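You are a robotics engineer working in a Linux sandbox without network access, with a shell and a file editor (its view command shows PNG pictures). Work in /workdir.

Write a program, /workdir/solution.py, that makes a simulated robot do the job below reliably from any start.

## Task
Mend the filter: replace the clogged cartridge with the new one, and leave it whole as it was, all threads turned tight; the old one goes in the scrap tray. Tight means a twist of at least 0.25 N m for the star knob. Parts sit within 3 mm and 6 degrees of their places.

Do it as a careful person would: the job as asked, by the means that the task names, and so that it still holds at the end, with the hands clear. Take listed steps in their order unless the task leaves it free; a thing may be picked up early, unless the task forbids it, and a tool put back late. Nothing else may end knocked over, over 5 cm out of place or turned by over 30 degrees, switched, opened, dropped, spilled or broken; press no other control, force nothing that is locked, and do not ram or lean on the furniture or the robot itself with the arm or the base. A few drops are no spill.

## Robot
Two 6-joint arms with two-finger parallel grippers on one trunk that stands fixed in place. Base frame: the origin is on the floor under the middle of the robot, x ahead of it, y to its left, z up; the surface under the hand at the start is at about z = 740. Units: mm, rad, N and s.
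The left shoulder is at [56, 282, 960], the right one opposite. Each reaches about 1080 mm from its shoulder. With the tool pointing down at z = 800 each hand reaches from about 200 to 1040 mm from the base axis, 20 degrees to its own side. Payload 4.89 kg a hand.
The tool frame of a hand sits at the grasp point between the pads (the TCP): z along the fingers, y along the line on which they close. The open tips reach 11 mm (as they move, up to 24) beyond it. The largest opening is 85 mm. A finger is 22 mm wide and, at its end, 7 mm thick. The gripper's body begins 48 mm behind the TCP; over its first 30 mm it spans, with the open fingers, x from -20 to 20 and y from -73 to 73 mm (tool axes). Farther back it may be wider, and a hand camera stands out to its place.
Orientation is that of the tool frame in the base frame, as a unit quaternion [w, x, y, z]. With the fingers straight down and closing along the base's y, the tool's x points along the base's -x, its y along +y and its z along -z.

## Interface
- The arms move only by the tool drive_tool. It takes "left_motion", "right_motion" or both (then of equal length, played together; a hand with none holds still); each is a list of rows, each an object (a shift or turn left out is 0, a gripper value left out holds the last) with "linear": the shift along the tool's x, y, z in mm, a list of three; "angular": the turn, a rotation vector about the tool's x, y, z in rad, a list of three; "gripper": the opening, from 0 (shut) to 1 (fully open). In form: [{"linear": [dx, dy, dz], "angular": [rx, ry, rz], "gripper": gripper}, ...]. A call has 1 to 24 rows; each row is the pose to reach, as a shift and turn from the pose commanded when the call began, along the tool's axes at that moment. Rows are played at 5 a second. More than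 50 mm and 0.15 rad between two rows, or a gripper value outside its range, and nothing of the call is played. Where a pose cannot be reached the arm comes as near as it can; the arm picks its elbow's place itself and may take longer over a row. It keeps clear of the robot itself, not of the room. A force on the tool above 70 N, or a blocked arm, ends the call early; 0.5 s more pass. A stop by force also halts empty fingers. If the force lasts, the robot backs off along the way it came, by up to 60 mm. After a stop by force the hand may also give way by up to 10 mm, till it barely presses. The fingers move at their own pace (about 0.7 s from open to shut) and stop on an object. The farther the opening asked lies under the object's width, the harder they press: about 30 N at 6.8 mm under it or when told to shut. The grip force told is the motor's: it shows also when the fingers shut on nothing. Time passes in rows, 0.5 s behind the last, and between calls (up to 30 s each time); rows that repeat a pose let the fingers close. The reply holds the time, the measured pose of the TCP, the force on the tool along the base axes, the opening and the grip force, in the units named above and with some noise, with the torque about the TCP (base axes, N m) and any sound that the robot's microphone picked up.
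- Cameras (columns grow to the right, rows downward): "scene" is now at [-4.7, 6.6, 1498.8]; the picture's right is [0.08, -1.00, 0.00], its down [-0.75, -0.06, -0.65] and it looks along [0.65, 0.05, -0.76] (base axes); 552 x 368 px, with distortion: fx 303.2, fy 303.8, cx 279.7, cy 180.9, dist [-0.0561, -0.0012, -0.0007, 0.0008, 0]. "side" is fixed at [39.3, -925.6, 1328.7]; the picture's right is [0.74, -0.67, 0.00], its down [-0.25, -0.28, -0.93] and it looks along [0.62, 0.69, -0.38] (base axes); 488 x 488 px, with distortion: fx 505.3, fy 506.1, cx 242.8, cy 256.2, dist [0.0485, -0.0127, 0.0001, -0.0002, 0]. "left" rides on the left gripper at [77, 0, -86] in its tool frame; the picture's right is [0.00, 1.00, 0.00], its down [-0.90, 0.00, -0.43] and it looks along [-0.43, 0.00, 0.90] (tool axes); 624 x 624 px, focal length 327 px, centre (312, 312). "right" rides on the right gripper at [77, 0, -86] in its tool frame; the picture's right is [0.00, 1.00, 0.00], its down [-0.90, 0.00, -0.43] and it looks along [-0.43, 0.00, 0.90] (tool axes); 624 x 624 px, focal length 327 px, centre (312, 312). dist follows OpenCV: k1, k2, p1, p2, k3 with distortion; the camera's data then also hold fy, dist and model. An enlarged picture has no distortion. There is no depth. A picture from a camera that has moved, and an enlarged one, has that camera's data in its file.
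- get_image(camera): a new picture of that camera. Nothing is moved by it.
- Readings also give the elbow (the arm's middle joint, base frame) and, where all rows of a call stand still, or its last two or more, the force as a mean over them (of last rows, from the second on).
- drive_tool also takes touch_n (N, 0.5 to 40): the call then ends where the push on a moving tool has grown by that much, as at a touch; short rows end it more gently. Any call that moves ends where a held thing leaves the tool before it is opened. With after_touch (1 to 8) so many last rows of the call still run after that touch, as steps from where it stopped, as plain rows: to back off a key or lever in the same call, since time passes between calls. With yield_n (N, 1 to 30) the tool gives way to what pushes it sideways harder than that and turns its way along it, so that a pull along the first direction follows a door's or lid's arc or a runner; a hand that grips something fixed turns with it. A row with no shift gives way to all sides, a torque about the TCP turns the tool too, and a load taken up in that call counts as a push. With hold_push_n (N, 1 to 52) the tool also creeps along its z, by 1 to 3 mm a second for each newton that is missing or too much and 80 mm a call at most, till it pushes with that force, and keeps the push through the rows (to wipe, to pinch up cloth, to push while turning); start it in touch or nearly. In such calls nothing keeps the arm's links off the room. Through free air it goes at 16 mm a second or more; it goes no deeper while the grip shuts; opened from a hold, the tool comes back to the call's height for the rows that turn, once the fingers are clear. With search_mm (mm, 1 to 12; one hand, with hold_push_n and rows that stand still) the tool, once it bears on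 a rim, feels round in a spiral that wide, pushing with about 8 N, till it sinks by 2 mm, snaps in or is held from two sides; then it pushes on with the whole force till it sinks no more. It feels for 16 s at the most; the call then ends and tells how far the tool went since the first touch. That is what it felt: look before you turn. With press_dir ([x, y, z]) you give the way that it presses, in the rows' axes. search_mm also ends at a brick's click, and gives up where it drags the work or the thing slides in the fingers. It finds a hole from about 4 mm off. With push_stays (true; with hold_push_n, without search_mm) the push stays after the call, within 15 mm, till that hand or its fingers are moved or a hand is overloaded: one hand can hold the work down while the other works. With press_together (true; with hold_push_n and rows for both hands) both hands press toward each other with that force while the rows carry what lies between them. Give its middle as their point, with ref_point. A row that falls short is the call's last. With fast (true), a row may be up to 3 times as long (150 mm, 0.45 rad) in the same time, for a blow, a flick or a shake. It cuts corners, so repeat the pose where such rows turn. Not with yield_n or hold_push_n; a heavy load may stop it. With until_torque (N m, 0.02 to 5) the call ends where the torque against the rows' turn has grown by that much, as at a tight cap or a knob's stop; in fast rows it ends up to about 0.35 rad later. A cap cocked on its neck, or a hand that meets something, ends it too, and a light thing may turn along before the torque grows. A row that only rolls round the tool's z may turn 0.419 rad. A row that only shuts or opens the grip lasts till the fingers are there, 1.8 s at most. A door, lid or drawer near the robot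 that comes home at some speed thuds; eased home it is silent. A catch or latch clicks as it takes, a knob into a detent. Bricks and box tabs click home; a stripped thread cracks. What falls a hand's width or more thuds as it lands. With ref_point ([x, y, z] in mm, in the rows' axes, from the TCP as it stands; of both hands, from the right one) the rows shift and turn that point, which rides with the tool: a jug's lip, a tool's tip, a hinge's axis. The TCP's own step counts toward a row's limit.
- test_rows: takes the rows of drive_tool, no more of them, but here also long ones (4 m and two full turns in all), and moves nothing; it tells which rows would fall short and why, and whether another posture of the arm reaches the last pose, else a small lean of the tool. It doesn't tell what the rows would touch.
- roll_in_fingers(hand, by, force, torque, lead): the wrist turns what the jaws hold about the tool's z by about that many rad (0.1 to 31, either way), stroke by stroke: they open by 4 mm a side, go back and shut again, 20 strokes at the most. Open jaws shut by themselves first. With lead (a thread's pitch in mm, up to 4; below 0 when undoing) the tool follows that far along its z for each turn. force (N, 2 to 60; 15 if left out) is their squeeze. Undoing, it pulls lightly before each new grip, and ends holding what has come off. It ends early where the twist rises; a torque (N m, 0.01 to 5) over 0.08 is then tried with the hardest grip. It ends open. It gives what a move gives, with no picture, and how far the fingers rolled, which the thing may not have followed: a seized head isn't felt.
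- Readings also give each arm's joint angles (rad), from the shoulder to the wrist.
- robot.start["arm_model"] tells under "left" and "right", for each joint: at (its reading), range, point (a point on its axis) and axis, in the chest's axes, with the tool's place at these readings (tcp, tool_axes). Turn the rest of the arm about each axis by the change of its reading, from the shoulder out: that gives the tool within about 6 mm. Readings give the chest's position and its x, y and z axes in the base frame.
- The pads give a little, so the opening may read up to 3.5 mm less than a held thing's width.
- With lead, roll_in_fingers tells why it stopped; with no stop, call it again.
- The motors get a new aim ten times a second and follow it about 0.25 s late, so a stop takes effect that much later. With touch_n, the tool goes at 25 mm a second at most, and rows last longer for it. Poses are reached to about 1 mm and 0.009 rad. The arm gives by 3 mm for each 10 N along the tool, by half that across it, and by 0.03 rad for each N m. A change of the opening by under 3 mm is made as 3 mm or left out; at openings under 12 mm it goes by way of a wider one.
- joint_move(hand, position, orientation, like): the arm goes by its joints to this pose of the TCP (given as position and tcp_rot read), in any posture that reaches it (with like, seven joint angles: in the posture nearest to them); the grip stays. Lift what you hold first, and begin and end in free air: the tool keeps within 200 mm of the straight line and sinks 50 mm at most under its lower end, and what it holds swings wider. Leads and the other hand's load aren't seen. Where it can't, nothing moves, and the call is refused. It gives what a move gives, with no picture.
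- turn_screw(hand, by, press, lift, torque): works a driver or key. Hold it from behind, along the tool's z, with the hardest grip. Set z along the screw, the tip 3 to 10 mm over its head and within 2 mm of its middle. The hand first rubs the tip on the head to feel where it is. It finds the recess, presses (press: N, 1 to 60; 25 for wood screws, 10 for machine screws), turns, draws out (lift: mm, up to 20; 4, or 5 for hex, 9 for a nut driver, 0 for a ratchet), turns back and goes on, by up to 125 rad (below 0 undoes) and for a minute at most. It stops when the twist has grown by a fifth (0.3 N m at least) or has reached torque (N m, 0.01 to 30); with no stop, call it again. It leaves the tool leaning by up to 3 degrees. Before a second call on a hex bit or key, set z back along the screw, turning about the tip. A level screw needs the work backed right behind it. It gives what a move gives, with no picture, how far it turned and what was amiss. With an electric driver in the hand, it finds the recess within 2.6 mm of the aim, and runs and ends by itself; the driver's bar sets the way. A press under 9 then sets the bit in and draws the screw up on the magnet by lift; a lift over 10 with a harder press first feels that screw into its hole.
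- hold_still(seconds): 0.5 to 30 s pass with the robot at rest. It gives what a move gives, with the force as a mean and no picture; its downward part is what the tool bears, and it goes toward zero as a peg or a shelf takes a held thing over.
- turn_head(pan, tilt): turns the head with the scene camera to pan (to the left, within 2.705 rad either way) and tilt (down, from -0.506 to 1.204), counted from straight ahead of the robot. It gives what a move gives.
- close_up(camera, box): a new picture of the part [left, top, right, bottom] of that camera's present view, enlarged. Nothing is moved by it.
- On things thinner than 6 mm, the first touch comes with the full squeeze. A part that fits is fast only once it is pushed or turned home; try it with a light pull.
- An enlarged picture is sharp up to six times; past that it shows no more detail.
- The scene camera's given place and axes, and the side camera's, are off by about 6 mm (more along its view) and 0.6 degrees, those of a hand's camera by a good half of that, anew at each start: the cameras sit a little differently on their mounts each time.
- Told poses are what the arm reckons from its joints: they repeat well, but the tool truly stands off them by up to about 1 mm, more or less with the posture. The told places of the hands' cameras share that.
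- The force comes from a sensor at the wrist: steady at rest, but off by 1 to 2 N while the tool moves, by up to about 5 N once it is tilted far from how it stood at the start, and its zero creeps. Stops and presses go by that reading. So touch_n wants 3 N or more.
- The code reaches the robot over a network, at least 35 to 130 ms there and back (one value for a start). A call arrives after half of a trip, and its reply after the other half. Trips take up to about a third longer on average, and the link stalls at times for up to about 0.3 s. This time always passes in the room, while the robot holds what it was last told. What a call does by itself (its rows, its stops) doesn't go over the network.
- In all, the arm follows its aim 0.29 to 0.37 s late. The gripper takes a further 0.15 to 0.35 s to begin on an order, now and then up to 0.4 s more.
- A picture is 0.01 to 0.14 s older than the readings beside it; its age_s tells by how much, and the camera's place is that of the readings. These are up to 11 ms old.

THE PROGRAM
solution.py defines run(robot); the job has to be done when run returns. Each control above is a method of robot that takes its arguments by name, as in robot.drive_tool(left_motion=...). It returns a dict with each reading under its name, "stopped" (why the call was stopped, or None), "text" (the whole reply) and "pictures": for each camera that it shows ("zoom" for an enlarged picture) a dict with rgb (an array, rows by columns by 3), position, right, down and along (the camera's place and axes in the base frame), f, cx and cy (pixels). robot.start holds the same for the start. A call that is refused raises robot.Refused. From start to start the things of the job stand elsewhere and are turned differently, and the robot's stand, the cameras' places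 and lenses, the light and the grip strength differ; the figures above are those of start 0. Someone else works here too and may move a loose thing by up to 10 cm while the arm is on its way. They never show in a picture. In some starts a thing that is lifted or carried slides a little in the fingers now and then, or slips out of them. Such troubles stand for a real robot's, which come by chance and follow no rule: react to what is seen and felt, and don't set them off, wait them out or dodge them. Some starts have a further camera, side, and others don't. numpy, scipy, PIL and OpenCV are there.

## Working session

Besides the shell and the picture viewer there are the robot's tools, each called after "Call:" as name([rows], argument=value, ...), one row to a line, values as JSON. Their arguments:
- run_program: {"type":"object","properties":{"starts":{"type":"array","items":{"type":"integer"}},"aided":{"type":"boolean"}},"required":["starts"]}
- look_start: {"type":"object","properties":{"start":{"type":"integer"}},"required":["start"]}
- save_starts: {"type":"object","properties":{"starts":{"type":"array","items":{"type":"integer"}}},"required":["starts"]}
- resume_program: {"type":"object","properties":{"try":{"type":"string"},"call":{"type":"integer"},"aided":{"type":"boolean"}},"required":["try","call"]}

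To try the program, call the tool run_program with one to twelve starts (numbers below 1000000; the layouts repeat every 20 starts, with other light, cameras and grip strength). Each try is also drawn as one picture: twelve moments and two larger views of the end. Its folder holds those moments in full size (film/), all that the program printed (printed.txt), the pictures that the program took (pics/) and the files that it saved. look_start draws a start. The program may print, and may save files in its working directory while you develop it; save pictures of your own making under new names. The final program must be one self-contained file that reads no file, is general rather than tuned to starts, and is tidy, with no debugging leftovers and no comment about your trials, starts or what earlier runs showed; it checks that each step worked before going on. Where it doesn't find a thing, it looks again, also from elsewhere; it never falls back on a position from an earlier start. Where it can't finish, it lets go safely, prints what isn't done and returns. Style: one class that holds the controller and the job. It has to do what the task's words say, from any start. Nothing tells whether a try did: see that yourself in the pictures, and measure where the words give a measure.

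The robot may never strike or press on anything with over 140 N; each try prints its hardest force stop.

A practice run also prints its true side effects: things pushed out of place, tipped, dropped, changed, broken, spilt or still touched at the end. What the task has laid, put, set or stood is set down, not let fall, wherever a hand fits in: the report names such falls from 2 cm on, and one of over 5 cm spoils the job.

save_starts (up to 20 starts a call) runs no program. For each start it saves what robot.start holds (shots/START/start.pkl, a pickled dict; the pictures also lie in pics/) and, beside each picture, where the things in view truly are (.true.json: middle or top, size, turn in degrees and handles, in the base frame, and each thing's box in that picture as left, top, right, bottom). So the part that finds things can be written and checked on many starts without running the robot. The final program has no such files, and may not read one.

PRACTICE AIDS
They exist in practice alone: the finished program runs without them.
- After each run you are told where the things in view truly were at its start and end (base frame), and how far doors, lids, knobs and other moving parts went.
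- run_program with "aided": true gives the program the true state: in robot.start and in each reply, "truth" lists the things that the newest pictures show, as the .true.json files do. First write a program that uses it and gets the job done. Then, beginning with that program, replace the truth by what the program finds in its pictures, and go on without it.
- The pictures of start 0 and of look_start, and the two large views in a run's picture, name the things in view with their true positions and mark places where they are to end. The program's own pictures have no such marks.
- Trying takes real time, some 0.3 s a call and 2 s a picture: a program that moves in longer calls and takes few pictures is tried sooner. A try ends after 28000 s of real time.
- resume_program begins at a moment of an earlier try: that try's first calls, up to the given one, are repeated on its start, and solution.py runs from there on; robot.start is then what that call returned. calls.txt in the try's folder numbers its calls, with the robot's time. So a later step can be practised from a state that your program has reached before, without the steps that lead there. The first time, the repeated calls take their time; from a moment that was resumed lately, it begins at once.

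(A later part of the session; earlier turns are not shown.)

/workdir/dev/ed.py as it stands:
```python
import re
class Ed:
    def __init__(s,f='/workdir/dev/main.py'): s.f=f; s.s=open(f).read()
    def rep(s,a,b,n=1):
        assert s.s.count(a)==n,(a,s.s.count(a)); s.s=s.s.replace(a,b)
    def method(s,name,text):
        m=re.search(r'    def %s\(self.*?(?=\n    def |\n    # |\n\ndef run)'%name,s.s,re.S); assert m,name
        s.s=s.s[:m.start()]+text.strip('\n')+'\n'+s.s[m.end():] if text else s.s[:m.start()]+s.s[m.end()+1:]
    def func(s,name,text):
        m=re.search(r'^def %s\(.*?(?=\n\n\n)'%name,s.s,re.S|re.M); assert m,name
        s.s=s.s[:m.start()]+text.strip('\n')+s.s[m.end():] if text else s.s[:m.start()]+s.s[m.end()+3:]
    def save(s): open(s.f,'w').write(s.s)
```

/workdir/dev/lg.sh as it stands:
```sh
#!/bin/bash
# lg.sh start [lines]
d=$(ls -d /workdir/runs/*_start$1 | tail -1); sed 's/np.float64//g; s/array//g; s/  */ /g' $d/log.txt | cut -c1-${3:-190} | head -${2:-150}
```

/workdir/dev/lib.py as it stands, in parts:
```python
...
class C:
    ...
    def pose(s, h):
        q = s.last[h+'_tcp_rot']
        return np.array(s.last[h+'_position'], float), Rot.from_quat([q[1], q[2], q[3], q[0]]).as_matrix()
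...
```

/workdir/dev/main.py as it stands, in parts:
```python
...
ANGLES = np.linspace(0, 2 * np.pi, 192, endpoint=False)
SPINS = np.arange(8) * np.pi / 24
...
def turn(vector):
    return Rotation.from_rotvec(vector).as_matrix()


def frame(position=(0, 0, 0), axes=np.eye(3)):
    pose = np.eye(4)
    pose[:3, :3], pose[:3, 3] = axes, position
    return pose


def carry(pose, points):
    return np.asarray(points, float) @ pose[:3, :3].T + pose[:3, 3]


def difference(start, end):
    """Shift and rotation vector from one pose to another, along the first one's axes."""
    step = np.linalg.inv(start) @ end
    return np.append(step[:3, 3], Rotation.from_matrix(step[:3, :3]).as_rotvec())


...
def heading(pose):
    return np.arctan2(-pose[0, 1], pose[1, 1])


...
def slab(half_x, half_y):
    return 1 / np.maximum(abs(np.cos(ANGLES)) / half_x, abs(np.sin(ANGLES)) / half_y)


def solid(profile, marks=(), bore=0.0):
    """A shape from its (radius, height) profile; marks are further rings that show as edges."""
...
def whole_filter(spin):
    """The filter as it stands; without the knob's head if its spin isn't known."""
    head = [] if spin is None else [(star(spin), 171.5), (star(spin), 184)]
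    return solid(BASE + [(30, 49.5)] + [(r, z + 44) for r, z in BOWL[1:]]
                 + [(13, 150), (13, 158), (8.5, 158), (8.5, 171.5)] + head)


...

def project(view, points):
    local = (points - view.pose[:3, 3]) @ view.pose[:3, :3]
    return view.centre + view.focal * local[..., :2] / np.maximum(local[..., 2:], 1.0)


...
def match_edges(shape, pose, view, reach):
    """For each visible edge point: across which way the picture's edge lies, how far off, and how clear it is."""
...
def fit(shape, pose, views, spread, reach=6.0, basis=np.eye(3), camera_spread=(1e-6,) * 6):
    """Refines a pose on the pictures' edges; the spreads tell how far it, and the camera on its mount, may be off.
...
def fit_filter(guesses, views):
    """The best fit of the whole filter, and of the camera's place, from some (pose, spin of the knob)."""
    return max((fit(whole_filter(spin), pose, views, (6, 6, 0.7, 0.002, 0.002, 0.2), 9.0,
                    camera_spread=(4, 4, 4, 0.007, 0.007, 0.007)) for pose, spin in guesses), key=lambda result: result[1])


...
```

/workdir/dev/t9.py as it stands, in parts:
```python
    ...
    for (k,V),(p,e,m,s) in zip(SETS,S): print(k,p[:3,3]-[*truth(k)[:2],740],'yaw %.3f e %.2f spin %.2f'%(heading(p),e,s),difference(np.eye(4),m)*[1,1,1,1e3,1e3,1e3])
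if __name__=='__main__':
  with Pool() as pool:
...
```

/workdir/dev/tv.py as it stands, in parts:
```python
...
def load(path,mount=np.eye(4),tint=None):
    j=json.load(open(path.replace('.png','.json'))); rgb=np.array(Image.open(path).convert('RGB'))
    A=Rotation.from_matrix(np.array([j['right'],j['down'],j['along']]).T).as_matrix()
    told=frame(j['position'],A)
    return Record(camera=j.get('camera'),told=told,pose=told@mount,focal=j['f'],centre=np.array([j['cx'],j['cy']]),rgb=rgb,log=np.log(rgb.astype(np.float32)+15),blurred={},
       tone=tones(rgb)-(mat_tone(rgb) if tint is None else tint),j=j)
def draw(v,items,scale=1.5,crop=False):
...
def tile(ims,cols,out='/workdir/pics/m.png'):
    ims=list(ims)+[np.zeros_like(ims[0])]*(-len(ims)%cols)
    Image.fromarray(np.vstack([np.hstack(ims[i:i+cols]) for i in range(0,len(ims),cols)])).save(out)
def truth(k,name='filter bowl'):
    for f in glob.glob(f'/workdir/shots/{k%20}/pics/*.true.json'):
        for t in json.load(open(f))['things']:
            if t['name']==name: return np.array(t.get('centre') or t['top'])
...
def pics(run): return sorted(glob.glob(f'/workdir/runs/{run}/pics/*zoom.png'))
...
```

```bash
cd /workdir; dev/lg.sh 9 120
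```

```text
 views_of [648. -44. 837.] t 7.8 n 3 right
 rough [640.95 -49.61] -0.009529073604250943 edges 0.62 n 10
 filter right [640.57 -49.57 740.7 ] yaw -0.001 err [0.57 0.43] edges 0.64 mount [-1.01 -1. -3.75 3.73 -0.61 -2.01] n 23
 filter left [640.76 -48.71 740.57] yaw -0.013 err [0.76 1.29] edges 0.51 mount [ 0.54 2.23 4.11 0.04 -4.82 6.86] n 39
 find scrap tray t 92.1 n 39 left
 views_of [664. 212. 755.57] t 92.1 n 39 left
 fit scrap tray 3 OK edges 0.48 fill 0.87 [669.88 230.25 753.99] lean 0.016 err [-0.12 0.25 -1.01] tilt 0 n 46 cpu 0.5
 find new cartridge t 109.5 n 46 left
 views_of [ 652. -176. 769.57] t 109.5 n 46 left
 fit new cartridge 3 OK edges 0.66 fill 0.96 [ 651.66 -165.31 766.8 ] lean 3.133 err [ 0.66 1.69 -2.2 ] tilt 0 n 53 cpu 0.8
bring star knob bench t 127.2 n 53 left
 plan star knob bench -> ('left', ([640.76, -48.71, 928.57, -0.5 , 0. ]), (56.2), 'bench', 0.0) cpu 0.1
 fit star knob 1 OK edges 0.80 fill 0.94 [639.39 -48.21 914.08] lean 0.020 err [-0.61 1.79 3.08] tilt 0 n 56 cpu 0.1
 call 59 roll_in_fingers {'hand': 'left', 'force': 20, 'by': -31, 'lead': -1.25} t 209.1 [639.7 -50. 932.4] F [-0.4, 0.3, -1.0] w 55.2 ngers rolled: -15.184;strokes: 6
 call 60 roll_in_fingers {'hand': 'left', 'force': 20, 'by': -31, 'lead': -1.25} t 272.8 [639.6 -49.7 936. ] F [-0.3, -0.1, -0.4] w 55.2 ngers rolled: -12.566;strokes: 5
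 call 61 roll_in_fingers {'hand': 'left', 'force': 20, 'by': -31, 'lead': -1.25} t 335.1 [639.9 -50.1 944.5] F [-0.1, -0.1, -0.5] w 37.6 ngers rolled: -12.566;strokes: 5;stopped: it has come
 set_down star knob bench 0.0 t 336.0 n 62 left
 call 66 drive_tool {'touch_n': 4} t 347.8 [483.9 -56.4 774. ] F [0.1, 0.3, 0.3] w 37.6 opped in row 4 (left hand): the force on the tool changed by as much as was asked; the commanded pose 
 call 67 drive_tool {'touch_n': 8} t 349.2 [483.9 -56.5 774. ] F [0.3, 0.0, 0.8] w 37.6 opped in row 4 (left hand): the force on the tool changed by as much as was asked; the commanded pose 
 fit star knob 1 OK edges 0.81 fill 0.92 [484.68 -55.91 755.67] lean 0.014 err [-0.32 1.09 2.67] tilt 0 n 70 cpu 0.1
bring sealing collar bench t 351.7 n 70 left
 plan sealing collar bench -> ('left', ([640.76, -48.71, 916.01, -0.5 , 0. ]), (42.0), 'bench', 0.0) cpu 0.1
 fit sealing collar 1 OK edges 0.68 fill 0.92 [640.05 -48.68 896.52] lean 0.002 err [0.05 1.32 2.52] tilt 0 n 73 cpu 0.1
 set_down sealing collar bench 0.0 t 364.1 n 77 left
 call 81 drive_tool {'touch_n': 4} t 374.3 [516.2 72. 766.4] F [-0.2, -0.2, 0.6] w 26.0 opped in row 7 (left hand): the force on the tool changed by as much as was asked; the commanded pose 
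 call 82 drive_tool {'touch_n': 8} t 375.7 [516.2 72. 766.4] F [-0.7, -0.1, 0.9] w 26.0 opped in row 4 (left hand): the force on the tool changed by as much as was asked; the commanded pose 
 fit sealing collar 1 OK edges 0.83 fill 1.00 [517.4 72.9 745.81] lean 0.005 err [0.4 0.9 1.81] tilt 0 n 85 cpu 0.1
bring filter bowl bench t 378.2 n 85 left
 plan filter bowl bench -> ('left', ([640.76, -48.71, 870.57, -0.5 , 0. ]), (84.0), 'bench', 0.0) cpu 0.1
 fit filter bowl 1 OK edges 0.58 fill 0.96 [639.95 -48.45 838.82] lean 0.014 err [-0.05 1.55 1.82] tilt 0 n 88 cpu 0.1
 set_down filter bowl bench 0.0 t 391.8 n 92 left
 call 96 drive_tool {'touch_n': 4} t 402.4 [ 516.5 -200.4 826.6] F [-0.8, -0.1, 0.3] w 59.6 opped in row 8 (left hand): the force on the tool changed by as much as was asked; the commanded p
 fit filter bowl 1 OK edges 0.62 fill 1.00 [ 517.27 -199.04 795.01] lean 0.008 err [0.27 0.96 2.01] tilt 0 n 99 cpu 0.1
bring spacer sleeve bench t 404.8 n 99 left
 plan spacer sleeve bench -> ('left', ([640.76, -48.71, 880.26, -0.5 , 0. ]), (38.0), 'bench', 0.0) cpu 0.1
 fit spacer sleeve 1 OK edges 0.63 fill 0.97 [639.94 -48.72 866.82] lean 0.006 err [-0.06 1.28 3.82] tilt 0 n 102 cpu 0.1
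 set_down spacer sleeve bench 0.0 t 418.2 n 106 left
 FAIL set_down there is no room to set the spacer sleeve down n 106
 recover t 418.2 n 106 left
 set_down spacer sleeve bench None t 418.2 n 106 left
 FAIL set_down there is no room to set the spacer sleeve down n 106
 set_down spacer sleeve bench None t 418.2 n 106 left
 FAIL set_down there is no room to set the spacer sleeve down n 106
bring spacer sleeve bench t 418.2 n 106 left
 plan spacer sleeve bench -> ('left', ([639.94, -48.72, 883. , -0.5 , 0. ]), (38.0), 'bench', 0.0) cpu 0.1
 fit spacer sleeve 1 OK edges 0.65 fill 0.98 [639.96 -48.71 867.11] lean 0.005 err [-1.04 1.29 4.11] tilt 0 n 109 cpu 0.1
 set_down spacer sleeve bench 0.0 t 431.6 n 113 left
 call 117 drive_tool {'touch_n': 4} t 442.8 [499.3 183.7 769.2] F [0.1, -0.4, 0.1] w 21.6 opped in row 6 (left hand): the force on the tool changed by as much as was asked; the commanded pos
 call 118 drive_tool {'touch_n': 8} t 444.1 [499.3 183.6 769.2] F [-0.9, -0.1, 1.0] w 21.6 opped in row 4 (left hand): the force on the tool changed by as much as was asked; the commanded po
 fit spacer sleeve 1 OK edges 0.81 fill 0.98 [499.77 184.32 752.03] lean 0.008 err [-0.23 1.32 3.03] tilt 0 n 121 cpu 0.1
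bring swarf magnet bench t 446.7 n 121 left
 plan swarf magnet bench -> ('left', ([640.76, -48.71, 866.83, -0.5 , 0. ]), (54.0), 'bench', 0.0) cpu 0.1
 fit swarf magnet 1 OK edges 0.68 fill 0.92 [640.23 -48.18 850.54] lean 0.008 err [0.23 1.82 2.54] tilt 0 n 124 cpu 0.1
 set_down swarf magnet bench 0.0 t 460.2 n 128 left
 call 132 drive_tool {'touch_n': 4} t 471.4 [ 611.7 -295.6 765. ] F [0.1, 0.0, 0.5] w 38.1 opped in row 7 (left hand): the force on the tool changed by as much as was asked; the commanded po
 call 133 drive_tool {'touch_n': 8} t 472.9 [ 611.6 -295.6 765. ] F [0.1, 0.4, 0.8] w 38.1 opped in row 4 (left hand): the force on the tool changed by as much as was asked; the commanded po
 fit swarf magnet 1 OK edges 0.76 fill 1.00 [ 612.28 -294.71 748.48] lean 0.005 err [0.28 1.29 2.48] tilt 0 n 136 cpu 0.1
bring clogged cartridge tray t 475.4 n 136 left
 plan clogged cartridge tray -> ('left', ([637.7 , -47.05, 835.78, -0.5 , 0.45]), (62.0), 'tray', 0.45) cpu 0.4
 fit clogged cartridge 1 OK edges 0.71 fill 0.92 [639.53 -47.58 814.93] lean 0.004 err [-0.47 2.42 1.93] tilt 0 n 139 cpu 0.1
 set_down clogged cartridge tray 0.45 t 489.6 n 143 left
 call 147 drive_tool {'touch_n': 4} t 500.9 [668.3 231.6 796.6] F [-0.7, -0.2, 0.2] w 45.5 opped in row 7 (left hand): the force on the tool changed by as much as was asked; the commanded po
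 fit clogged cartridge 1 OK edges 0.78 fill 0.95 [671.66 231.07 775.01] lean 0.007 err [-1.34 2.07 2.01] tilt 0 n 150 cpu 0.1
 fit scrap tray 1 OK edges 0.49 fill 0.69 [670.19 232.11 755.61] lean 0.015 err [0.19 2.11 0.61] tilt 0 n 151 cpu 0.0
bring new cartridge rod t 503.6 n 151 left
 plan new cartridge rod -> ('left', ([ 648.82, -163.29, 791.78, -0.62, 0.45]), (62.0), 'rod', 0.45) cpu 2.4
 fit new cartridge 1 NONE edges 0.17 fill 0.00 [ 649.87 -165.16 769.61] lean 0.001 err [62.87 35.84 0.61] tilt 0 n 154 cpu 0.1
 find new cartridge t 513.0 n 154 left
 views_of [ 592. -204. 769.57] t 517.4 n 157 left
 fit new cartridge 3 OK edges 0.67 fill 0.97 [ 588.03 -199.38 766.75] lean 0.010 err [ 1.03 1.62 -2.25] tilt 0 n 164 cpu 0.9
 plan new cartridge rod -> ('left', ([ 590.86, -197.35, 791.78, -2.52, 0.45]), (62.0), 'rod', 0.45) cpu 2.0
 fit new cartridge 1 OK edges 0.80 fill 0.92 [ 589.48 -199.13 770.66] lean 0.006 err [2.48 1.87 1.66] tilt 0 n 168 cpu 0.1
 put_on_rod new cartridge t 547.0 n 171 left
 call 172 drive_tool {} t 549.5 [ 621.4 -107.9 960. ] F [0.0, 0.0, 0.5] w 36.3 opped in row 10 (left hand): the held thing left the tool; the commanded pose is now the measured one
 FAIL put_on_rod the new cartridge slipped out of the jaws n 174
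 recover t 553.2 n 174 left
bring new cartridge rod t 553.2 n 174 left
 find new cartridge t 553.2 n 174 left
 views_of [ 620. -168. 769.57] t 558.7 n 177 left
 fit new cartridge 3 OK edges 0.64 fill 0.97 [ 622.09 -156.28 767.04] lean 3.130 err [ 1.09 1.72 -1.96] tilt 0 n 184 cpu 0.9
 plan new cartridge rod -> ('left', ([ 619.9 , -153.57, 801.42, -0.89, 0.45]), (62.0), 'rod', 0.45) cpu 3.4
 fit new cartridge 1 OK edges 0.73 fill 0.95 [ 621.17 -155.48 770.67] lean 0.010 err [0.17 2.52 1.67] tilt 0 n 188 cpu 0.1
 put_on_rod new cartridge t 590.7 n 191 left
 fit new cartridge 1 OK edges 0.77 fill 0.92 [641.65 -48. 955.97] lean 0.018 err [-0.35 2. 1.97] tilt 0 n 193 cpu 0.1
 fit new cartridge 1 OK edges 0.77 fill 0.92 [641.15 -48.87 945.8 ] lean 0.006 err [0.15 2.13 1.8 ] tilt 1 n 196 cpu 0.1
 call 199 drive_tool {'touch_n': 8} t 606.0 [635.7 -47.4 845.4] F [-0.9, -0.4, 1.0] w 46.0 opped in row 8 (left hand): the force on the tool changed by as much as was asked; the commanded po
 fit new cartridge 1 OK edges 0.70 fill 0.93 [639.94 -48.01 814.61] lean 0.004 err [-1.06 1.99 1.61] tilt 0 n 202 cpu 0.1
bring swarf magnet rod t 608.5 n 202 left
 plan swarf magnet rod -> ('left', ([ 611.61, -292.44, 767.08, -1.28, 0.3 ]), (54.0), 'rod', 0.3) cpu 0.1
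 fit swarf magnet 1 OK edges 0.76 fill 1.00 [ 612.49 -293.54 748.16] lean 0.008 err [0.49 2.46 2.16] tilt 0 n 206 cpu 0.1
 put_on_rod swarf magnet t 622.4 n 209 left
 fit swarf magnet 1 OK edges 0.78 fill 1.00 [641.94 -48.3 932.35] lean 0.004 err [-0.06 1.7 2.35] tilt 0 n 211 cpu 0.1
 fit swarf magnet 1 OK edges 0.77 fill 1.00 [641.21 -48.47 924.47] lean 0.004 err [0.21 2.53 2.47] tilt 0 n 214 cpu 0.1
 call 217 drive_tool {'touch_n': 8} t 636.3 [637.9 -47.2 869.3] F [-1.8, 0.2, 0.9] w 38.1 opped in row 8 (left hand): the force on the tool changed by as much as was asked; the commanded pos
 call 218 drive_tool {'touch_n': 16} t 638.0 [637.9 -47.1 869.3] F [-1.6, 0.2, 1.3] w 38.1 opped in row 4 (left hand): the force on the tool changed by as much as was asked; the commanded po
 fit swarf magnet 1 OK edges 0.72 fill 0.92 [640.39 -48.11 850.42] lean 0.010 err [-0.61 1.89 2.42] tilt 0 n 221 cpu 0.1
bring spacer sleeve rod t 640.7 n 221 left
 plan spacer sleeve rod -> ('left', ([499.77, 184.32, 766.26, -0.22, 0. ]), (38.0), 'rod', 0.0) cpu 0.1
 fit spacer sleeve 1 OK edges 0.81 fill 0.98 [500.02 184.46 752.03] lean 0.007 err [0.02 1.46 3.03] tilt 0 n 225 cpu 0.1
 put_on_rod spacer sleeve t 655.4 n 228 left
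 fit spacer sleeve 1 OK edges 0.74 fill 0.95 [641.58 -48.13 937.22] lean 0.026 err [0.58 0.87 2.22] tilt 0 n 230 cpu 0.2
 fit spacer sleeve 1 OK edges 0.75 fill 0.95 [640.81 -49.2 926.62] lean 0.006 err [0.81 0.8 2.62] tilt 1 n 233 cpu 0.1
 call 236 drive_tool {'touch_n': 8} t 669.0 [639.6 -50.1 880.6] F [-0.6, -0.1, -0.1] w 21.6 opped in row 7 (left hand): the force on the tool changed by as much as was asked; the commanded p
 SHORT left [639.6 -50.1 880.6 -0.5 0.02] -> [639.6 -50.1 873.06 -0.5 0.02] at [639.6 -50.2 880.5 -0.5 0.02] joints [0.503, 0.703, 0.0, 1.3, 2.019, 1.574, 0.002] top 878.7138289270924 angles
 SHORT left [639.6 -50.2 880.5 -0.5 0.02] -> [639.6 -50.2 959.22 -0.5 0.02] at [639.2 -49.6 951.3 -0.5 0.02] joints [0.499, 0.635, 0.0, 1.222, 1.88, 1.567, -0.002] top 959.2245553451503 .0;r
 FAIL put_on_rod the arm fell short n 239
 recover t 673.7 n 239 left
bring spacer sleeve rod t 674.6 n 240 left
 plan spacer sleeve rod -> ('left', ([640.71, -49.5 , 882.1 , -0.5 , 0. ]), (38.0), 'rod', 0.0) cpu 0.1
 fit spacer sleeve 1 OK edges 0.65 fill 1.00 [639.75 -48.88 867.1 ] lean 0.005 err [-0.25 2.12 4.1 ] tilt 0 n 242 cpu 0.1
 put_on_rod spacer sleeve t 684.4 n 246 left
 FAIL put_on_rod the spacer sleeve cannot be brought over the rod n 246
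 recover t 684.4 n 246 left
 set_down spacer sleeve bench None t 684.4 n 246 left
 call 250 drive_tool {'touch_n': 4} t 694.7 [ 643.4 -215.6 768. ] F [-1.0, 0.4, 0.9] w 21.6 opped in row 6 (left hand): the force on the tool changed by as much as was asked; the commanded p
 call 251 drive_tool {'touch_n': 8} t 696.2 [ 643.6 -215.7 768. ] F [-0.6, 0.3, 1.1] w 21.6 opped in row 4 (left hand): the force on the tool changed by as much as was asked; the commanded p
bring spacer sleeve rod t 698.7 n 253 left
 plan spacer sleeve rod -> ('left', ([ 642.24, -214.49, 770.23, -0.67, 0.3 ]), (38.0), 'rod', 0.3) cpu 0.1
 fit spacer sleeve 1 OK edges 0.88 fill 0.96 [ 643.95 -213.74 751.79] lean 0.012 err [-0.05 2.26 2.79] tilt 0 n 256 cpu 0.1
 put_on_rod spacer sleeve t 710.4 n 259 left
```

```bash
cd /workdir/dev; grep -n close_up ../runs/020_start9/calls.txt | head -24 | tr '\n' ' '; cat > t12.py <<'E'
from tv import *
R='020_start9'; F=pics(R)
for i,f in enumerate(F[:24]): print(i,f[-12:],np.array(load(f).j['position']),load(f).focal)
for a in (5,11):
  V=[load(f) for f in F[a:a+5]]
  p,e,m=fit_filter([(frame((641,-49.6,740)),s) for s in SPINS[3:6]],V); print(p[:3,3],heading(p),e,difference(np.eye(4),m)*[1,1,1,1e3,1e3,1e3])
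  for v in V: v.pose=v.told@m
  sh=whole_filter(SPINS[4])
  for v in V:
    q,e,m2=fit(sh,p,[v],(1e-4,)*6,3.,camera_spread=(3,3,3,.01,.01,.01)); print('   ',round(match_edges(sh,p,v,.6)[3].mean(),2),round(e,2),difference(np.eye(4),m2)*[1,1,1,1e3,1e3,1e3])
tile([draw(V[i],[(sh,p)],2,700) for i in (0,1,3,4)],2)
E
python3 t12.py
```

```text
3:3 7.9 s close_up 5:5 10.1 s close_up 7:7 13.7 s close_up 10:10 20.6 s close_up 12:12 30.0 s close_up 14:14 32.4 s close_up 16:16 36.3 s close_up 19:19 44.0 s close_up 21:21 49.3 s close_up 23:23 52.4 s close_up 28:28 70.1 s close_up 30:30 72.3 s close_up 32:32 76.3 s close_up 35:35 84.1 s close_up 37:37 89.3 s close_up 39:39 92.2 s close_up 41:41 98.7 s close_up 43:43 102.5 s close_up 46:46 109.7 s close_up 48:48 116.4 s close_up 50:50 120.2 s close_up 53:53 127.3 s close_up 56:56 135.0 s close_up 70:70 351.8 s close_up 0 004_zoom.png [ 595.   -63.4 1186.3] 327.3
1 006_zoom.png [ 463.3 -115.9 1075.8] 638.2
2 009_zoom.png [ 666.9 -218.9 1113.3] 676.2
3 013_zoom.png [ 546.4   91.6 1094.3] 638.2
4 016_zoom.png [ 588.5  -70.1 1186.2] 327.3
5 018_zoom.png [ 569.8  -76.2 1055.2] 607.8
6 021_zoom.png [ 664.2 -121.9 1075.5] 654.6
7 025_zoom.png [ 608.7   20.8 1055.4] 607.8
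8 028_zoom.png [ 499.6 -218.3 1047.3] 773.6
9 030_zoom.png [467.8 -26.5 981.6] 586.8
10 037_zoom.png [ 591.6  -22.1 1187. ] 327.3
11 039_zoom.png [ 574.5  -12.7 1055.5] 607.8
12 042_zoom.png [ 600.7 -113.9 1055.3] 607.8
13 046_zoom.png [ 674.    20.8 1055.5] 607.8
14 049_zoom.png [467.3 -49.2 981.9] 583.5
15 051_zoom.png [547.2  97.4 982.4] 586.8
16 054_zoom.png [ 467.9  236.8 1076.9] 630.3
17 056_zoom.png [ 597.2   49.  1113.3] 667.4
18 060_zoom.png [ 636.2  394.6 1131.5] 699.4
19 063_zoom.png [ 515.9  -76.1 1024.4] 523.6
20 065_zoom.png [ 539.4 -265.3 1041. ] 526.3
21 069_zoom.png [ 704.3  -39.3 1040.1] 523.6
22 073_zoom.png [ 573.6  -11.4 1059.9] 1309.1
23 090_zoom.png [419.6 -96.8 903.7] 1326.1
[640.57 -49.57 740.69] -0.0015554548710028804 0.6360458587631423 [-1.   -1.02 -3.75  3.67 -0.67 -1.88]
    0.63 0.63 [-0.77  0.07 -0.49 -0.03  2.97 -0.6 ]
    0.65 0.65 [ 0.67 -0.05 -0.22 -0.64 -2.59  0.24]
    0.66 0.67 [-0.14 -0.26  0.05 -1.02  0.56 -0.59]
    0.61 0.62 [-0.41  0.85  0.58  3.51  1.28 -0.39]
    0.63 0.65 [ 0.8  -0.18  0.04 -0.61 -2.82 -1.35]
[640.84 -48.72 740.73] -0.009336873693045748 0.5179142720014441 [ 0.61  2.09  3.94 -1.3  -5.14  6.72]
    0.53 0.61 [ 0.17 -1.11  0.99 -3.86 -1.89  6.19]
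    0.54 0.63 [ 0.59 -0.73  0.86 -4.58 -2.77  0.15]
    0.55 0.62 [-0.09 -0.61  1.23 -3.15 -0.26  8.29]
    0.51 0.56 [ 0.12  1.4  -0.04  7.34 -0.86 -0.23]
    0.48 0.59 [ 0.66 -0.36  1.09 -4.14 -1.87  2.09]
```

View /workdir/pics/m.png

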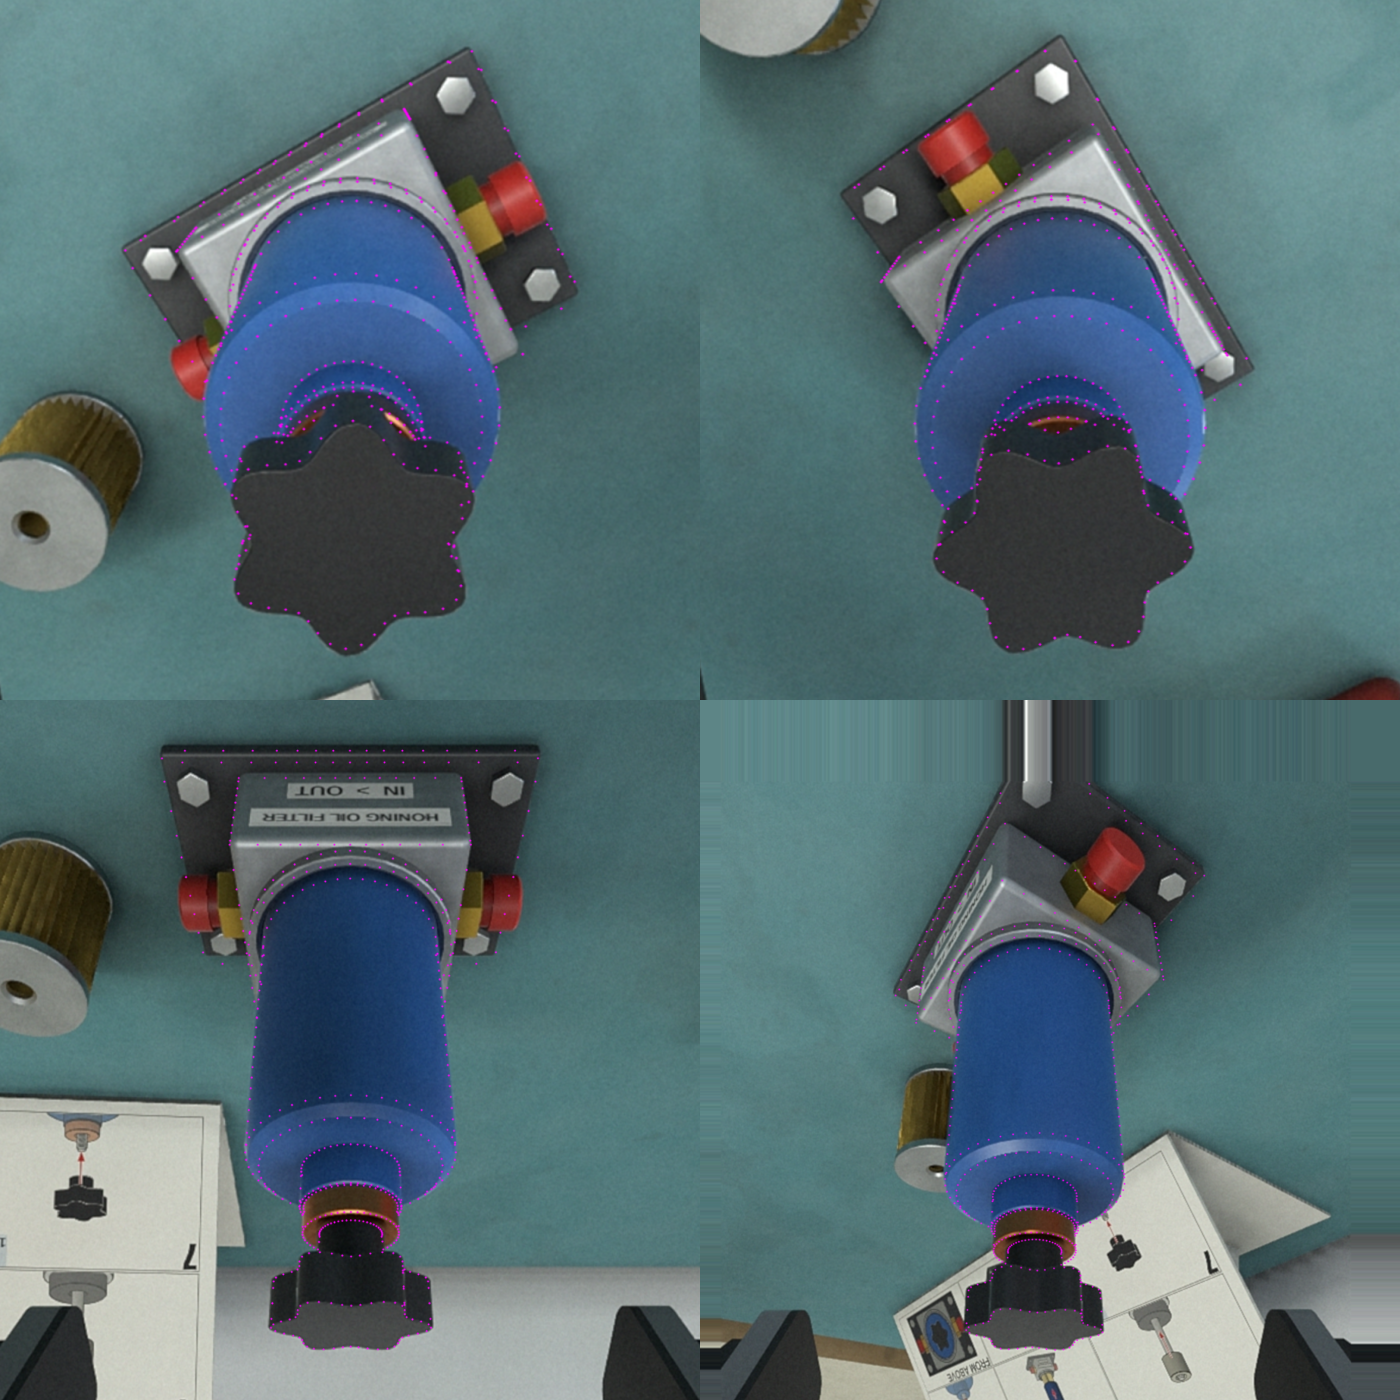

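```bash
cd /workdir/dev; cat > t13.py <<'E'
from tv import *
cv2.setNumThreads(1)
sets=[(9,pics('020_start9')[a:a+5]) for a in (5,11)]+[(k,pics(f'016_start{k}')[a:a+5]) for k in (1,2,13,16,19) for a in (2,8)]
for k,F in sets:
  V=[load(f) for f in F]; f0=[v.focal for v in V]; c=truth(k); out=[]
  for s in (0.96,0.97,0.98,0.99,1,1.01,1.02,1.03):
    for v,f in zip(V,f0): v.focal=f*s
    p,e,m=fit_filter([(frame((*c[:2],740)),SPINS[4])],V); out.append((e,s,p,m))
  e,s,p,m=max(out,key=lambda o:o[0])
  print(k,' '.join('%.2f'%o[0] for o in out),'|',s,p[:3,3]-[*c[:2],740],'%.3f'%heading(p),difference(np.eye(4),m)*[1,1,1,1e3,1e3,1e3])
E
OMP_NUM_THREADS=1 python3 t13.py
```

```text
9 0.61 0.62 0.63 0.64 0.64 0.63 0.61 0.58 | 0.99 [0.57 0.41 0.82] -0.002 [-1.08 -1.35 -1.76  1.62 -0.25 -2.73]
9 0.45 0.46 0.48 0.52 0.54 0.56 0.57 0.58 | 1.03 [ 0.64  1.03 -0.41] -0.001 [-0.24  0.99 -0.45 -3.19 -0.5   1.79]
1 0.63 0.63 0.64 0.63 0.63 0.63 0.62 0.61 | 0.98 [ 0.8  -1.28  0.92] -0.003 [-2.64  0.78 -1.36 -2.34  3.86 -7.43]
1 0.54 0.56 0.61 0.62 0.62 0.61 0.60 0.59 | 0.99 [-0.41 -1.65  0.54] -0.001 [ 4.71 -0.11  4.29 -0.47 -2.85  4.57]
2 0.54 0.56 0.58 0.60 0.60 0.60 0.59 0.58 | 0.99 [-0.41  0.12  0.58] 0.003 [-4.92  2.55 -0.38 -0.18  4.68  0.55]
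2 0.58 0.58 0.59 0.59 0.59 0.58 0.55 0.52 | 0.99 [-0.34  1.73  1.26] 0.004 [-4.28 -0.36 -3.76 -2.2  -0.91 -5.79]
13 0.64 0.64 0.64 0.64 0.64 0.63 0.62 0.61 | 0.97 [ 1.21 -0.34  1.03] -0.001 [ 0.56 -2.04  6.95 -2.76  4.79 -3.23]
13 0.48 0.55 0.59 0.60 0.59 0.58 0.58 0.57 | 0.99 [ 1.26 -0.11  1.19] 0.000 [-2.27  0.29  9.07  0.48 -5.19  4.36]
16 0.61 0.61 0.62 0.62 0.62 0.62 0.61 0.60 | 0.99 [0.33 1.26 0.49] -0.002 [-0.98  2.48 -6.42  1.03 -4.86  6.33]
16 0.64 0.64 0.64 0.64 0.64 0.63 0.59 0.57 | 0.97 [-0.6   0.52  0.31] 0.002 [ 0.78 -4.69  1.87 -4.79 -2.29 -4.82]
19 0.57 0.63 0.63 0.63 0.63 0.62 0.61 0.60 | 0.99 [-1.52 -1.22  1.43] 0.001 [ 1.5   1.84 -1.54  0.27  2.91 -1.54]
19 0.46 0.51 0.53 0.57 0.57 0.56 0.56 0.55 | 0.99 [-1.3   1.48  0.46] -0.001 [ 0.73  0.02  4.27 -0.85 -1.22  5.47]
```

```bash
cd /workdir/dev; for k in 0 1 2 9 13; do python3 -c "
import json
print([json.load(open('../shots/$k/pics/000_%s.json'%c))['f'] for c in ('left','right','scene')])"; done; python3 - <<'E'
from ed import *
e=Ed()
e.func('fit','''
def fit(shape, pose, views, spread, reach=6.0, basis=np.eye(3), camera_spread=(1e-6,) * 7):
    """Refines a pose on the pictures' edges; the spreads tell how far it and the camera's data may be off.

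    Returns the pose, the share of its edges that the pictures bear out, and the camera's correction.
    """
    anchor = frame(carry(pose, shape.middle), basis)
    state, stiffness = np.zeros(13), np.diag(np.append(spread, camera_spread) ** -2.0)
    now = pose
    for width in np.repeat(np.geomspace(reach, 0.6, 5), 2):
        matrix, vector, merits = stiffness.copy(), -stiffness @ state, []
        for view in views:
            view = corrected(view, state[6:])
            points, slope, offset, merit = match_edges(shape, now, view, width)
            axes, rays = view.pose[:3, :3], points - view.pose[:3, 3]
            rows = np.column_stack([slope @ basis, np.cross(points - carry(now, shape.middle), slope) @ basis,
                                    -slope @ axes, -np.cross(rays, slope) @ axes, -(slope @ axes[:, 2]) * (rays @ axes[:, 2])])
            weight = merit ** 2 * 100 / len(merit) / (width / 4) ** 2
            matrix += rows.T @ (rows * weight[:, None])
            vector += rows.T @ (offset * weight)
            merits.append(merit.mean())
        state += np.linalg.solve(matrix, vector)
        now = anchor @ frame(state[:3], turn(state[3:6])) @ np.linalg.inv(anchor) @ pose
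    return now, np.mean(merits), state[6:]
''')
e.rep('''def project(view''','''def corrected(view, by):
    """A view whose camera is shifted and turned along its own axes, and whose focal length is stretched."""
    return Record(**{**vars(view), 'pose': view.pose @ frame(by[:3], turn(by[3:6])), 'focal': view.focal * (1 + by[6])})


def project(view''')
e.rep("camera_spread=(4, 4, 4, 0.007, 0.007, 0.007))","camera_spread=(4, 4, 4, 0.007, 0.007, 0.007, 0.02))")
e.save()
E
cat > t14.py <<'E'
from tv import *
cv2.setNumThreads(1)
K=[1,1,1,1e3,1e3,1e3,100]
sets=[(9,pics('020_start9')[a-1:a+5]) for a in (5,11)]+[(k,pics(f'016_start{k}')[a-1:a+5]) for k in (1,2,13,16,19) for a in (2,8)]
for k,F in sets:
  V=[load(f) for f in F]; c=truth(k)
  for W in (V[1:],V):
    p,e,m=fit_filter([(frame((*c[:2],740)),SPINS[4])],W)
    p,e2,m2=fit_filter([(p,SPINS[4])],[corrected(v,m) for v in W])
    print(k,len(W),'%.2f %.2f'%(e,e2),p[:3,3]-[*c[:2],740],'%.3f'%heading(p),m*K,(m+m2)*K)
E
OMP_NUM_THREADS=1 python3 t14.py
```

```text
[327.3, 327.3, 303.2]
[327.3, 327.3, 278.2]
[327.3, 327.3, 260.6]
[327.3, 327.3, 250.7]
[327.3, 327.3, 286.3]
9 5 0.64 0.64 [0.57 0.41 0.84] -0.001 [-1.1  -1.26 -2.27  2.17 -0.17 -2.72 -0.74] [-1.1  -1.27 -2.2   2.05 -0.13 -2.92 -0.79]
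9 6 0.62 0.63 [0.48 0.39 0.7 ] -0.003 [-1.07 -1.   -4.1   3.92 -0.48 -1.27  0.14] [-1.06 -0.98 -4.02  3.82 -0.57 -1.13  0.07]
9 5 0.53 0.60 [0.38 1.27 0.06] -0.004 [ 0.89  1.88  2.61 -2.53 -6.54  4.3   0.59] [ 0.27  0.76  6.24 -7.06 -3.32  5.5  -0.55]
9 6 0.54 0.59 [0.29 1.22 0.13] -0.000 [ 0.14  1.62  5.1  -4.14 -3.1   3.48 -0.46] [-0.33  0.93  5.47 -6.49 -0.29  3.   -0.2 ]
1 5 0.64 0.64 [ 0.82 -1.35  1.06] -0.001 [-2.61  0.78 -1.72 -2.23  3.7  -7.41 -1.82] [-2.65  0.75 -1.74 -2.66  3.94 -8.5  -1.85]
1 6 0.63 0.64 [ 0.75 -1.46  1.06] 0.000 [-2.44  1.06 -2.89 -0.73  2.73 -6.81 -1.19] [-2.5   1.07 -2.79 -0.89  3.08 -7.9  -1.27]
1 5 0.62 0.63 [-0.35 -1.73  0.7 ] -0.004 [ 4.76 -0.31  4.97 -1.92 -3.1   5.17 -1.39] [ 4.81 -0.35  5.17 -2.34 -3.4   5.93 -1.53]
1 6 0.62 0.63 [-0.3  -1.61  0.7 ] -0.004 [ 4.62 -0.41  4.18 -2.41 -2.35  4.93 -1.03] [ 4.67 -0.4   4.25 -2.47 -2.67  5.54 -1.08]
2 5 0.60 0.60 [-0.39  0.13  0.63] 0.004 [-4.93  2.69 -1.42  0.83  4.63  0.51 -0.44] [-5.03  2.8  -1.37  0.96  5.2   0.09 -0.48]
2 6 0.58 0.58 [-0.37  0.16  0.81] -0.002 [-4.39  1.98 -0.53 -3.33  1.64  3.21 -1.18] [-4.37  2.11 -0.5  -3.2   1.43  3.73 -1.22]
2 5 0.59 0.59 [-0.37  1.82  1.28] 0.005 [-4.32 -0.43 -3.36 -2.6  -0.66 -6.45 -1.19] [-4.56 -0.46 -2.8  -2.76  0.62 -7.96 -1.48]
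2 6 0.58 0.58 [-0.39  1.69  1.28] 0.004 [-4.22 -0.22 -4.34 -1.35 -1.2  -5.85 -0.69] [-4.38 -0.29 -4.24 -1.68 -0.4  -7.14 -0.78]
13 5 0.64 0.64 [ 1.16 -0.26  1.24] -0.005 [ 0.65 -1.96  3.86 -2.6   4.13 -1.06 -1.54] [ 0.41 -1.98  5.18 -2.88  5.34 -2.01 -2.22]
13 6 0.63 0.63 [ 1.16 -0.3   1.19] -0.000 [ 0.13 -1.81  3.14 -1.56  6.59 -1.61 -1.13] [ 0.07 -1.82  3.25 -1.6   6.91 -2.23 -1.2 ]
13 5 0.60 0.60 [ 1.3  -0.13  1.32] 0.001 [-2.29  0.17  9.48 -0.41 -5.05  4.1  -1.25] [-2.26  0.13  9.86 -1.03 -5.17  4.23 -1.48]
13 6 0.58 0.58 [ 1.5  -0.11  1.46] 0.003 [-2.59  0.01  6.97 -1.3  -3.35  3.08 -0.06] [-2.58  0.02  6.96 -1.8  -3.32  2.78 -0.07]
16 5 0.62 0.62 [0.34 1.24 0.53] -0.002 [-0.98  2.39 -5.66  0.4  -4.93  5.76 -1.38] [-0.89  2.4  -5.82  0.45 -5.37  6.6  -1.31]
16 6 0.62 0.62 [0.28 1.3  0.64] -0.003 [-1.07  2.22 -5.58 -0.8  -4.49  6.3  -1.54] [-1.03  2.26 -5.61 -0.71 -4.7   6.81 -1.54]
16 5 0.64 0.64 [-0.63  0.5   0.31] 0.003 [ 0.92 -4.53  0.47 -3.56 -3.02 -3.6  -2.25] [ 0.67 -4.69  1.51 -4.59 -1.74 -5.35 -2.85]
16 6 0.63 0.63 [-0.62  0.57  0.35] -0.001 [ 1.29 -4.76 -3.82 -4.43 -4.96 -1.99 -0.4 ] [ 1.24 -4.85 -3.71 -4.69 -4.7  -2.22 -0.48]
19 5 0.63 0.63 [-1.54 -1.21  1.59] 0.000 [ 1.58  1.69 -1.01 -0.85  2.56 -1.08 -1.31] [ 1.62  1.77 -1.16 -0.67  2.31 -1.05 -1.25]
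19 6 0.63 0.63 [-1.46 -1.22  1.58] 0.003 [ 1.68  1.3  -1.87 -2.73  2.08 -1.5  -1.04] [ 1.6   1.36 -1.88 -2.6   2.52 -2.24 -1.05]
19 5 0.57 0.58 [-1.25  1.54  0.72] -0.004 [ 0.81 -0.26  5.11 -2.89 -1.65  5.9  -1.49] [ 0.81 -0.3   5.69 -3.76 -1.7   6.91 -1.81]
19 6 0.56 0.57 [-0.98  1.45  0.82] 0.001 [ 0.45 -0.73  2.83 -5.47  0.32  4.   -0.55] [ 0.14 -0.84  2.28 -6.4   2.11  3.3  -0.33]
```

```bash
cd /workdir/dev; python3 - <<'E'
from ed import *
e=Ed()
e.func('fit','''
def fit(shape, pose, views, spread, reach=6.0, basis=np.eye(3), camera_spread=(1e-6,) * 6, rounds=10):
    """Refines a pose on the pictures' edges; the spreads tell how far it, and the camera on its mount, may be off.

    Returns the pose, the share of its edges that the pictures bear out, and the camera's correction.
    """
    anchor = frame(carry(pose, shape.middle), basis)
    state, stiffness = np.zeros(12), np.diag(np.append(spread, camera_spread) ** -2.0)
    now, mount = pose, np.eye(4)
    for width in np.geomspace(reach, 0.4, rounds).clip(0.6):
        matrix, vector, merits = stiffness.copy(), -stiffness @ state, []
        for view in views:
            camera = view.pose @ mount
            points, slope, offset, merit = match_edges(shape, now, Record(**{**vars(view), 'pose': camera}), width)
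            rows = np.hstack([slope @ basis, np.cross(points - carry(now, shape.middle), slope) @ basis,
                              -slope @ camera[:3, :3], -np.cross(points - camera[:3, 3], slope) @ camera[:3, :3]])
            weight = merit ** 2 * 100 / len(merit) / (width / 4) ** 2
            matrix += rows.T @ (rows * weight[:, None])
            vector += rows.T @ (offset * weight)
            merits.append(merit.mean())
        state += np.linalg.solve(matrix, vector)
        now = anchor @ frame(state[:3], turn(state[3:6])) @ np.linalg.inv(anchor) @ pose
        mount = frame(state[6:9], turn(state[9:]))
    return now, np.mean(merits), mount
''')
e.func('corrected','')
e.rep("camera_spread=(4, 4, 4, 0.007, 0.007, 0.007, 0.02))","camera_spread=(4, 4, 4, 0.007, 0.007, 0.007))")
e.save()
E
cat > t15.py <<'E'
from tv import *
cv2.setNumThreads(1)
K=[1,1,1,1e3,1e3,1e3]
P=dict(px=42,py=62,pt=7,bx=37,by=37,bh=43,rr=35,rh=49.5,br=30,s1=90,s2=26,s3=94,nr=14,nz=150,cr=13,cz=158,hr=8.5,hz=171.5,kz=184,sm=17.8,sa=2.3,s12=0.0)
def model(P,spin=np.pi/6):
    g=Record(**P); a=ANGLES-spin; st=g.sm+g.sa*np.cos(6*a)+g.s12*np.cos(12*a)
    return solid([(slab(g.px,g.py),0),(slab(g.px,g.py),g.pt),(slab(g.bx,g.by),g.pt),(slab(g.bx,g.by),g.bh),(g.rr,g.bh),(g.rr,g.rh),(g.br,g.rh),(g.br,44+g.s1),(g.s2,44+g.s3),(g.nr,44+g.s3),(g.nr,g.nz),(g.cr,g.nz),(g.cr,g.cz),(g.hr,g.cz),(g.hr,g.hz),(st,g.hz),(st,g.kz)])
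sets=[(9,pics('020_start9')[a-1:a+5]) for a in (5,11)]+[(k,pics(f'016_start{k}')[a-1:a+5]) for k in (1,2,3,7,13,16,18,19) for a in (2,8)]
sets=[(k,[load(f) for f in F]) for k,F in sets]
SP=(6,6,0.7,.002,.002,.2); CS=(4,4,4,.007,.007,.007)
if __name__=='__main__':
  for it in range(3):
    sh=model(P); names=list(P); N=len(names)
    D=np.stack([(model({**P,n:P[n]+.01}).rings-sh.rings)/.01 for n in names],-1)
    A=np.eye(N)/1.0**2; b=np.zeros(N); res=[]
    for k,V in sets:
        c=truth(k); p,e,m=fit(sh,frame((*c[:2],740)),V,SP,9.,camera_spread=CS,rounds=24); res.append([*(p[:3,3]-[*c[:2],740]),e,*difference(np.eye(4),m)*K])
        M=np.zeros((12+N,12+N)); v_=np.zeros(12+N)
        for v in V:
            cam=v.pose@m; pts,sl,off,mer=match_edges(sh,p,Record(**{**vars(v),'pose':cam}),1.0)
            L=carry(np.linalg.inv(p),pts); sec=np.rint(np.arctan2(L[:,1],L[:,0])/ANGLES[1]).astype(int)%192
            a,bb=sh.rings[:-1,sec],sh.rings[1:,sec]; d=bb-a; t=np.clip(((L-a)*d).sum(-1)/((d*d).sum(-1)+1e-9),0,1)
            j=np.linalg.norm(a+t[...,None]*d-L,axis=-1).argmin(0); t=t[j,np.arange(len(j))][:,None,None]
            J=np.einsum('ni,nip->np',sl@p[:3,:3],D[j,sec]*(1-t)+D[j+1,sec]*t)
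            rows=np.hstack([sl,np.cross(pts-carry(p,sh.middle),sl),-sl@cam[:3,:3],-np.cross(pts-cam[:3,3],sl)@cam[:3,:3],J])
            w=mer**2*100/len(mer)/.25**2; M+=rows.T@(rows*w[:,None]); v_+=rows.T@(off*w)
        S=np.diag(np.append(SP,CS)**-2.); M[:12,:12]+=S; v_[:12]-=S@np.r_[0,0,p[2,3]-740,0,0,0,difference(np.eye(4),m)]
        X=M[12:,:12]@np.linalg.inv(M[:12,:12]); A+=M[12:,12:]-X@M[:12,12:]; b+=v_[12:]-X@v_[:12]
    res=np.array(res); print('mean',res.mean(0),'\nstd ',res.std(0))
    A[names.index('kz'),names.index('kz')]+=1e6
    d=np.linalg.solve(A,b); P={n:round(float(P[n]+1.3*x),2) for n,x in zip(names,d)}; print(P,flush=True)
E
time OMP_NUM_THREADS=1 python3 t15.py
```

```text
mean [ 0.22  0.17  0.88  0.61 -0.06  0.5  -1.4  -0.53 -0.32  1.44] 
std  [0.83 1.09 0.46 0.02 2.26 1.72 4.   3.59 3.47 3.84]
{'px': 42.16, 'py': 62.16, 'pt': 6.3, 'bx': 36.87, 'by': 37.01, 'bh': 42.6, 'rr': 35.04, 'rh': 48.9, 'br': 30.09, 's1': 89.66, 's2': 26.09, 's3': 93.88, 'nr': 14.0, 'nz': 149.78, 'cr': 13.06, 'cz': 157.79, 'hr': 8.52, 'hz': 171.34, 'kz': 184.0, 'sm': 17.92, 'sa': 2.47, 's12': 0.06}
mean [ 0.23  0.19  1.03  0.63 -0.08  0.43 -2.   -1.05 -0.23  1.25] 
std  [0.84 1.06 0.48 0.02 2.28 1.72 4.04 3.44 3.56 4.59]
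{'px': 42.03, 'py': 62.02, 'pt': 6.39, 'bx': 36.53, 'by': 36.9, 'bh': 42.91, 'rr': 34.91, 'rh': 49.13, 'br': 30.02, 's1': 89.56, 's2': 26.02, 's3': 93.93, 'nr': 13.94, 'nz': 149.66, 'cr': 13.01, 'cz': 157.6, 'hr': 8.4, 'hz': 171.31, 'kz': 184.0, 'sm': 17.87, 'sa': 2.5, 's12': 0.07}
mean [ 0.19  0.2   0.92  0.64 -0.07  0.43 -1.44 -0.82 -0.23  1.12] 
std  [0.85 1.05 0.48 0.02 2.24 1.68 4.05 3.33 3.37 4.38]
{'px': 42.03, 'py': 62.04, 'pt': 6.17, 'bx': 36.4, 'by': 36.89, 'bh': 42.9, 'rr': 34.89, 'rh': 49.11, 'br': 30.03, 's1': 89.39, 's2': 26.02, 's3': 93.94, 'nr': 13.95, 'nz': 149.54, 'cr': 13.0, 'cz': 157.5, 'hr': 8.33, 'hz': 171.31, 'kz': 184.0, 'sm': 17.87, 'sa': 2.5, 's12': 0.08}
real	1m4.504s
user	1m0.384s
sys	0m4.055s
```

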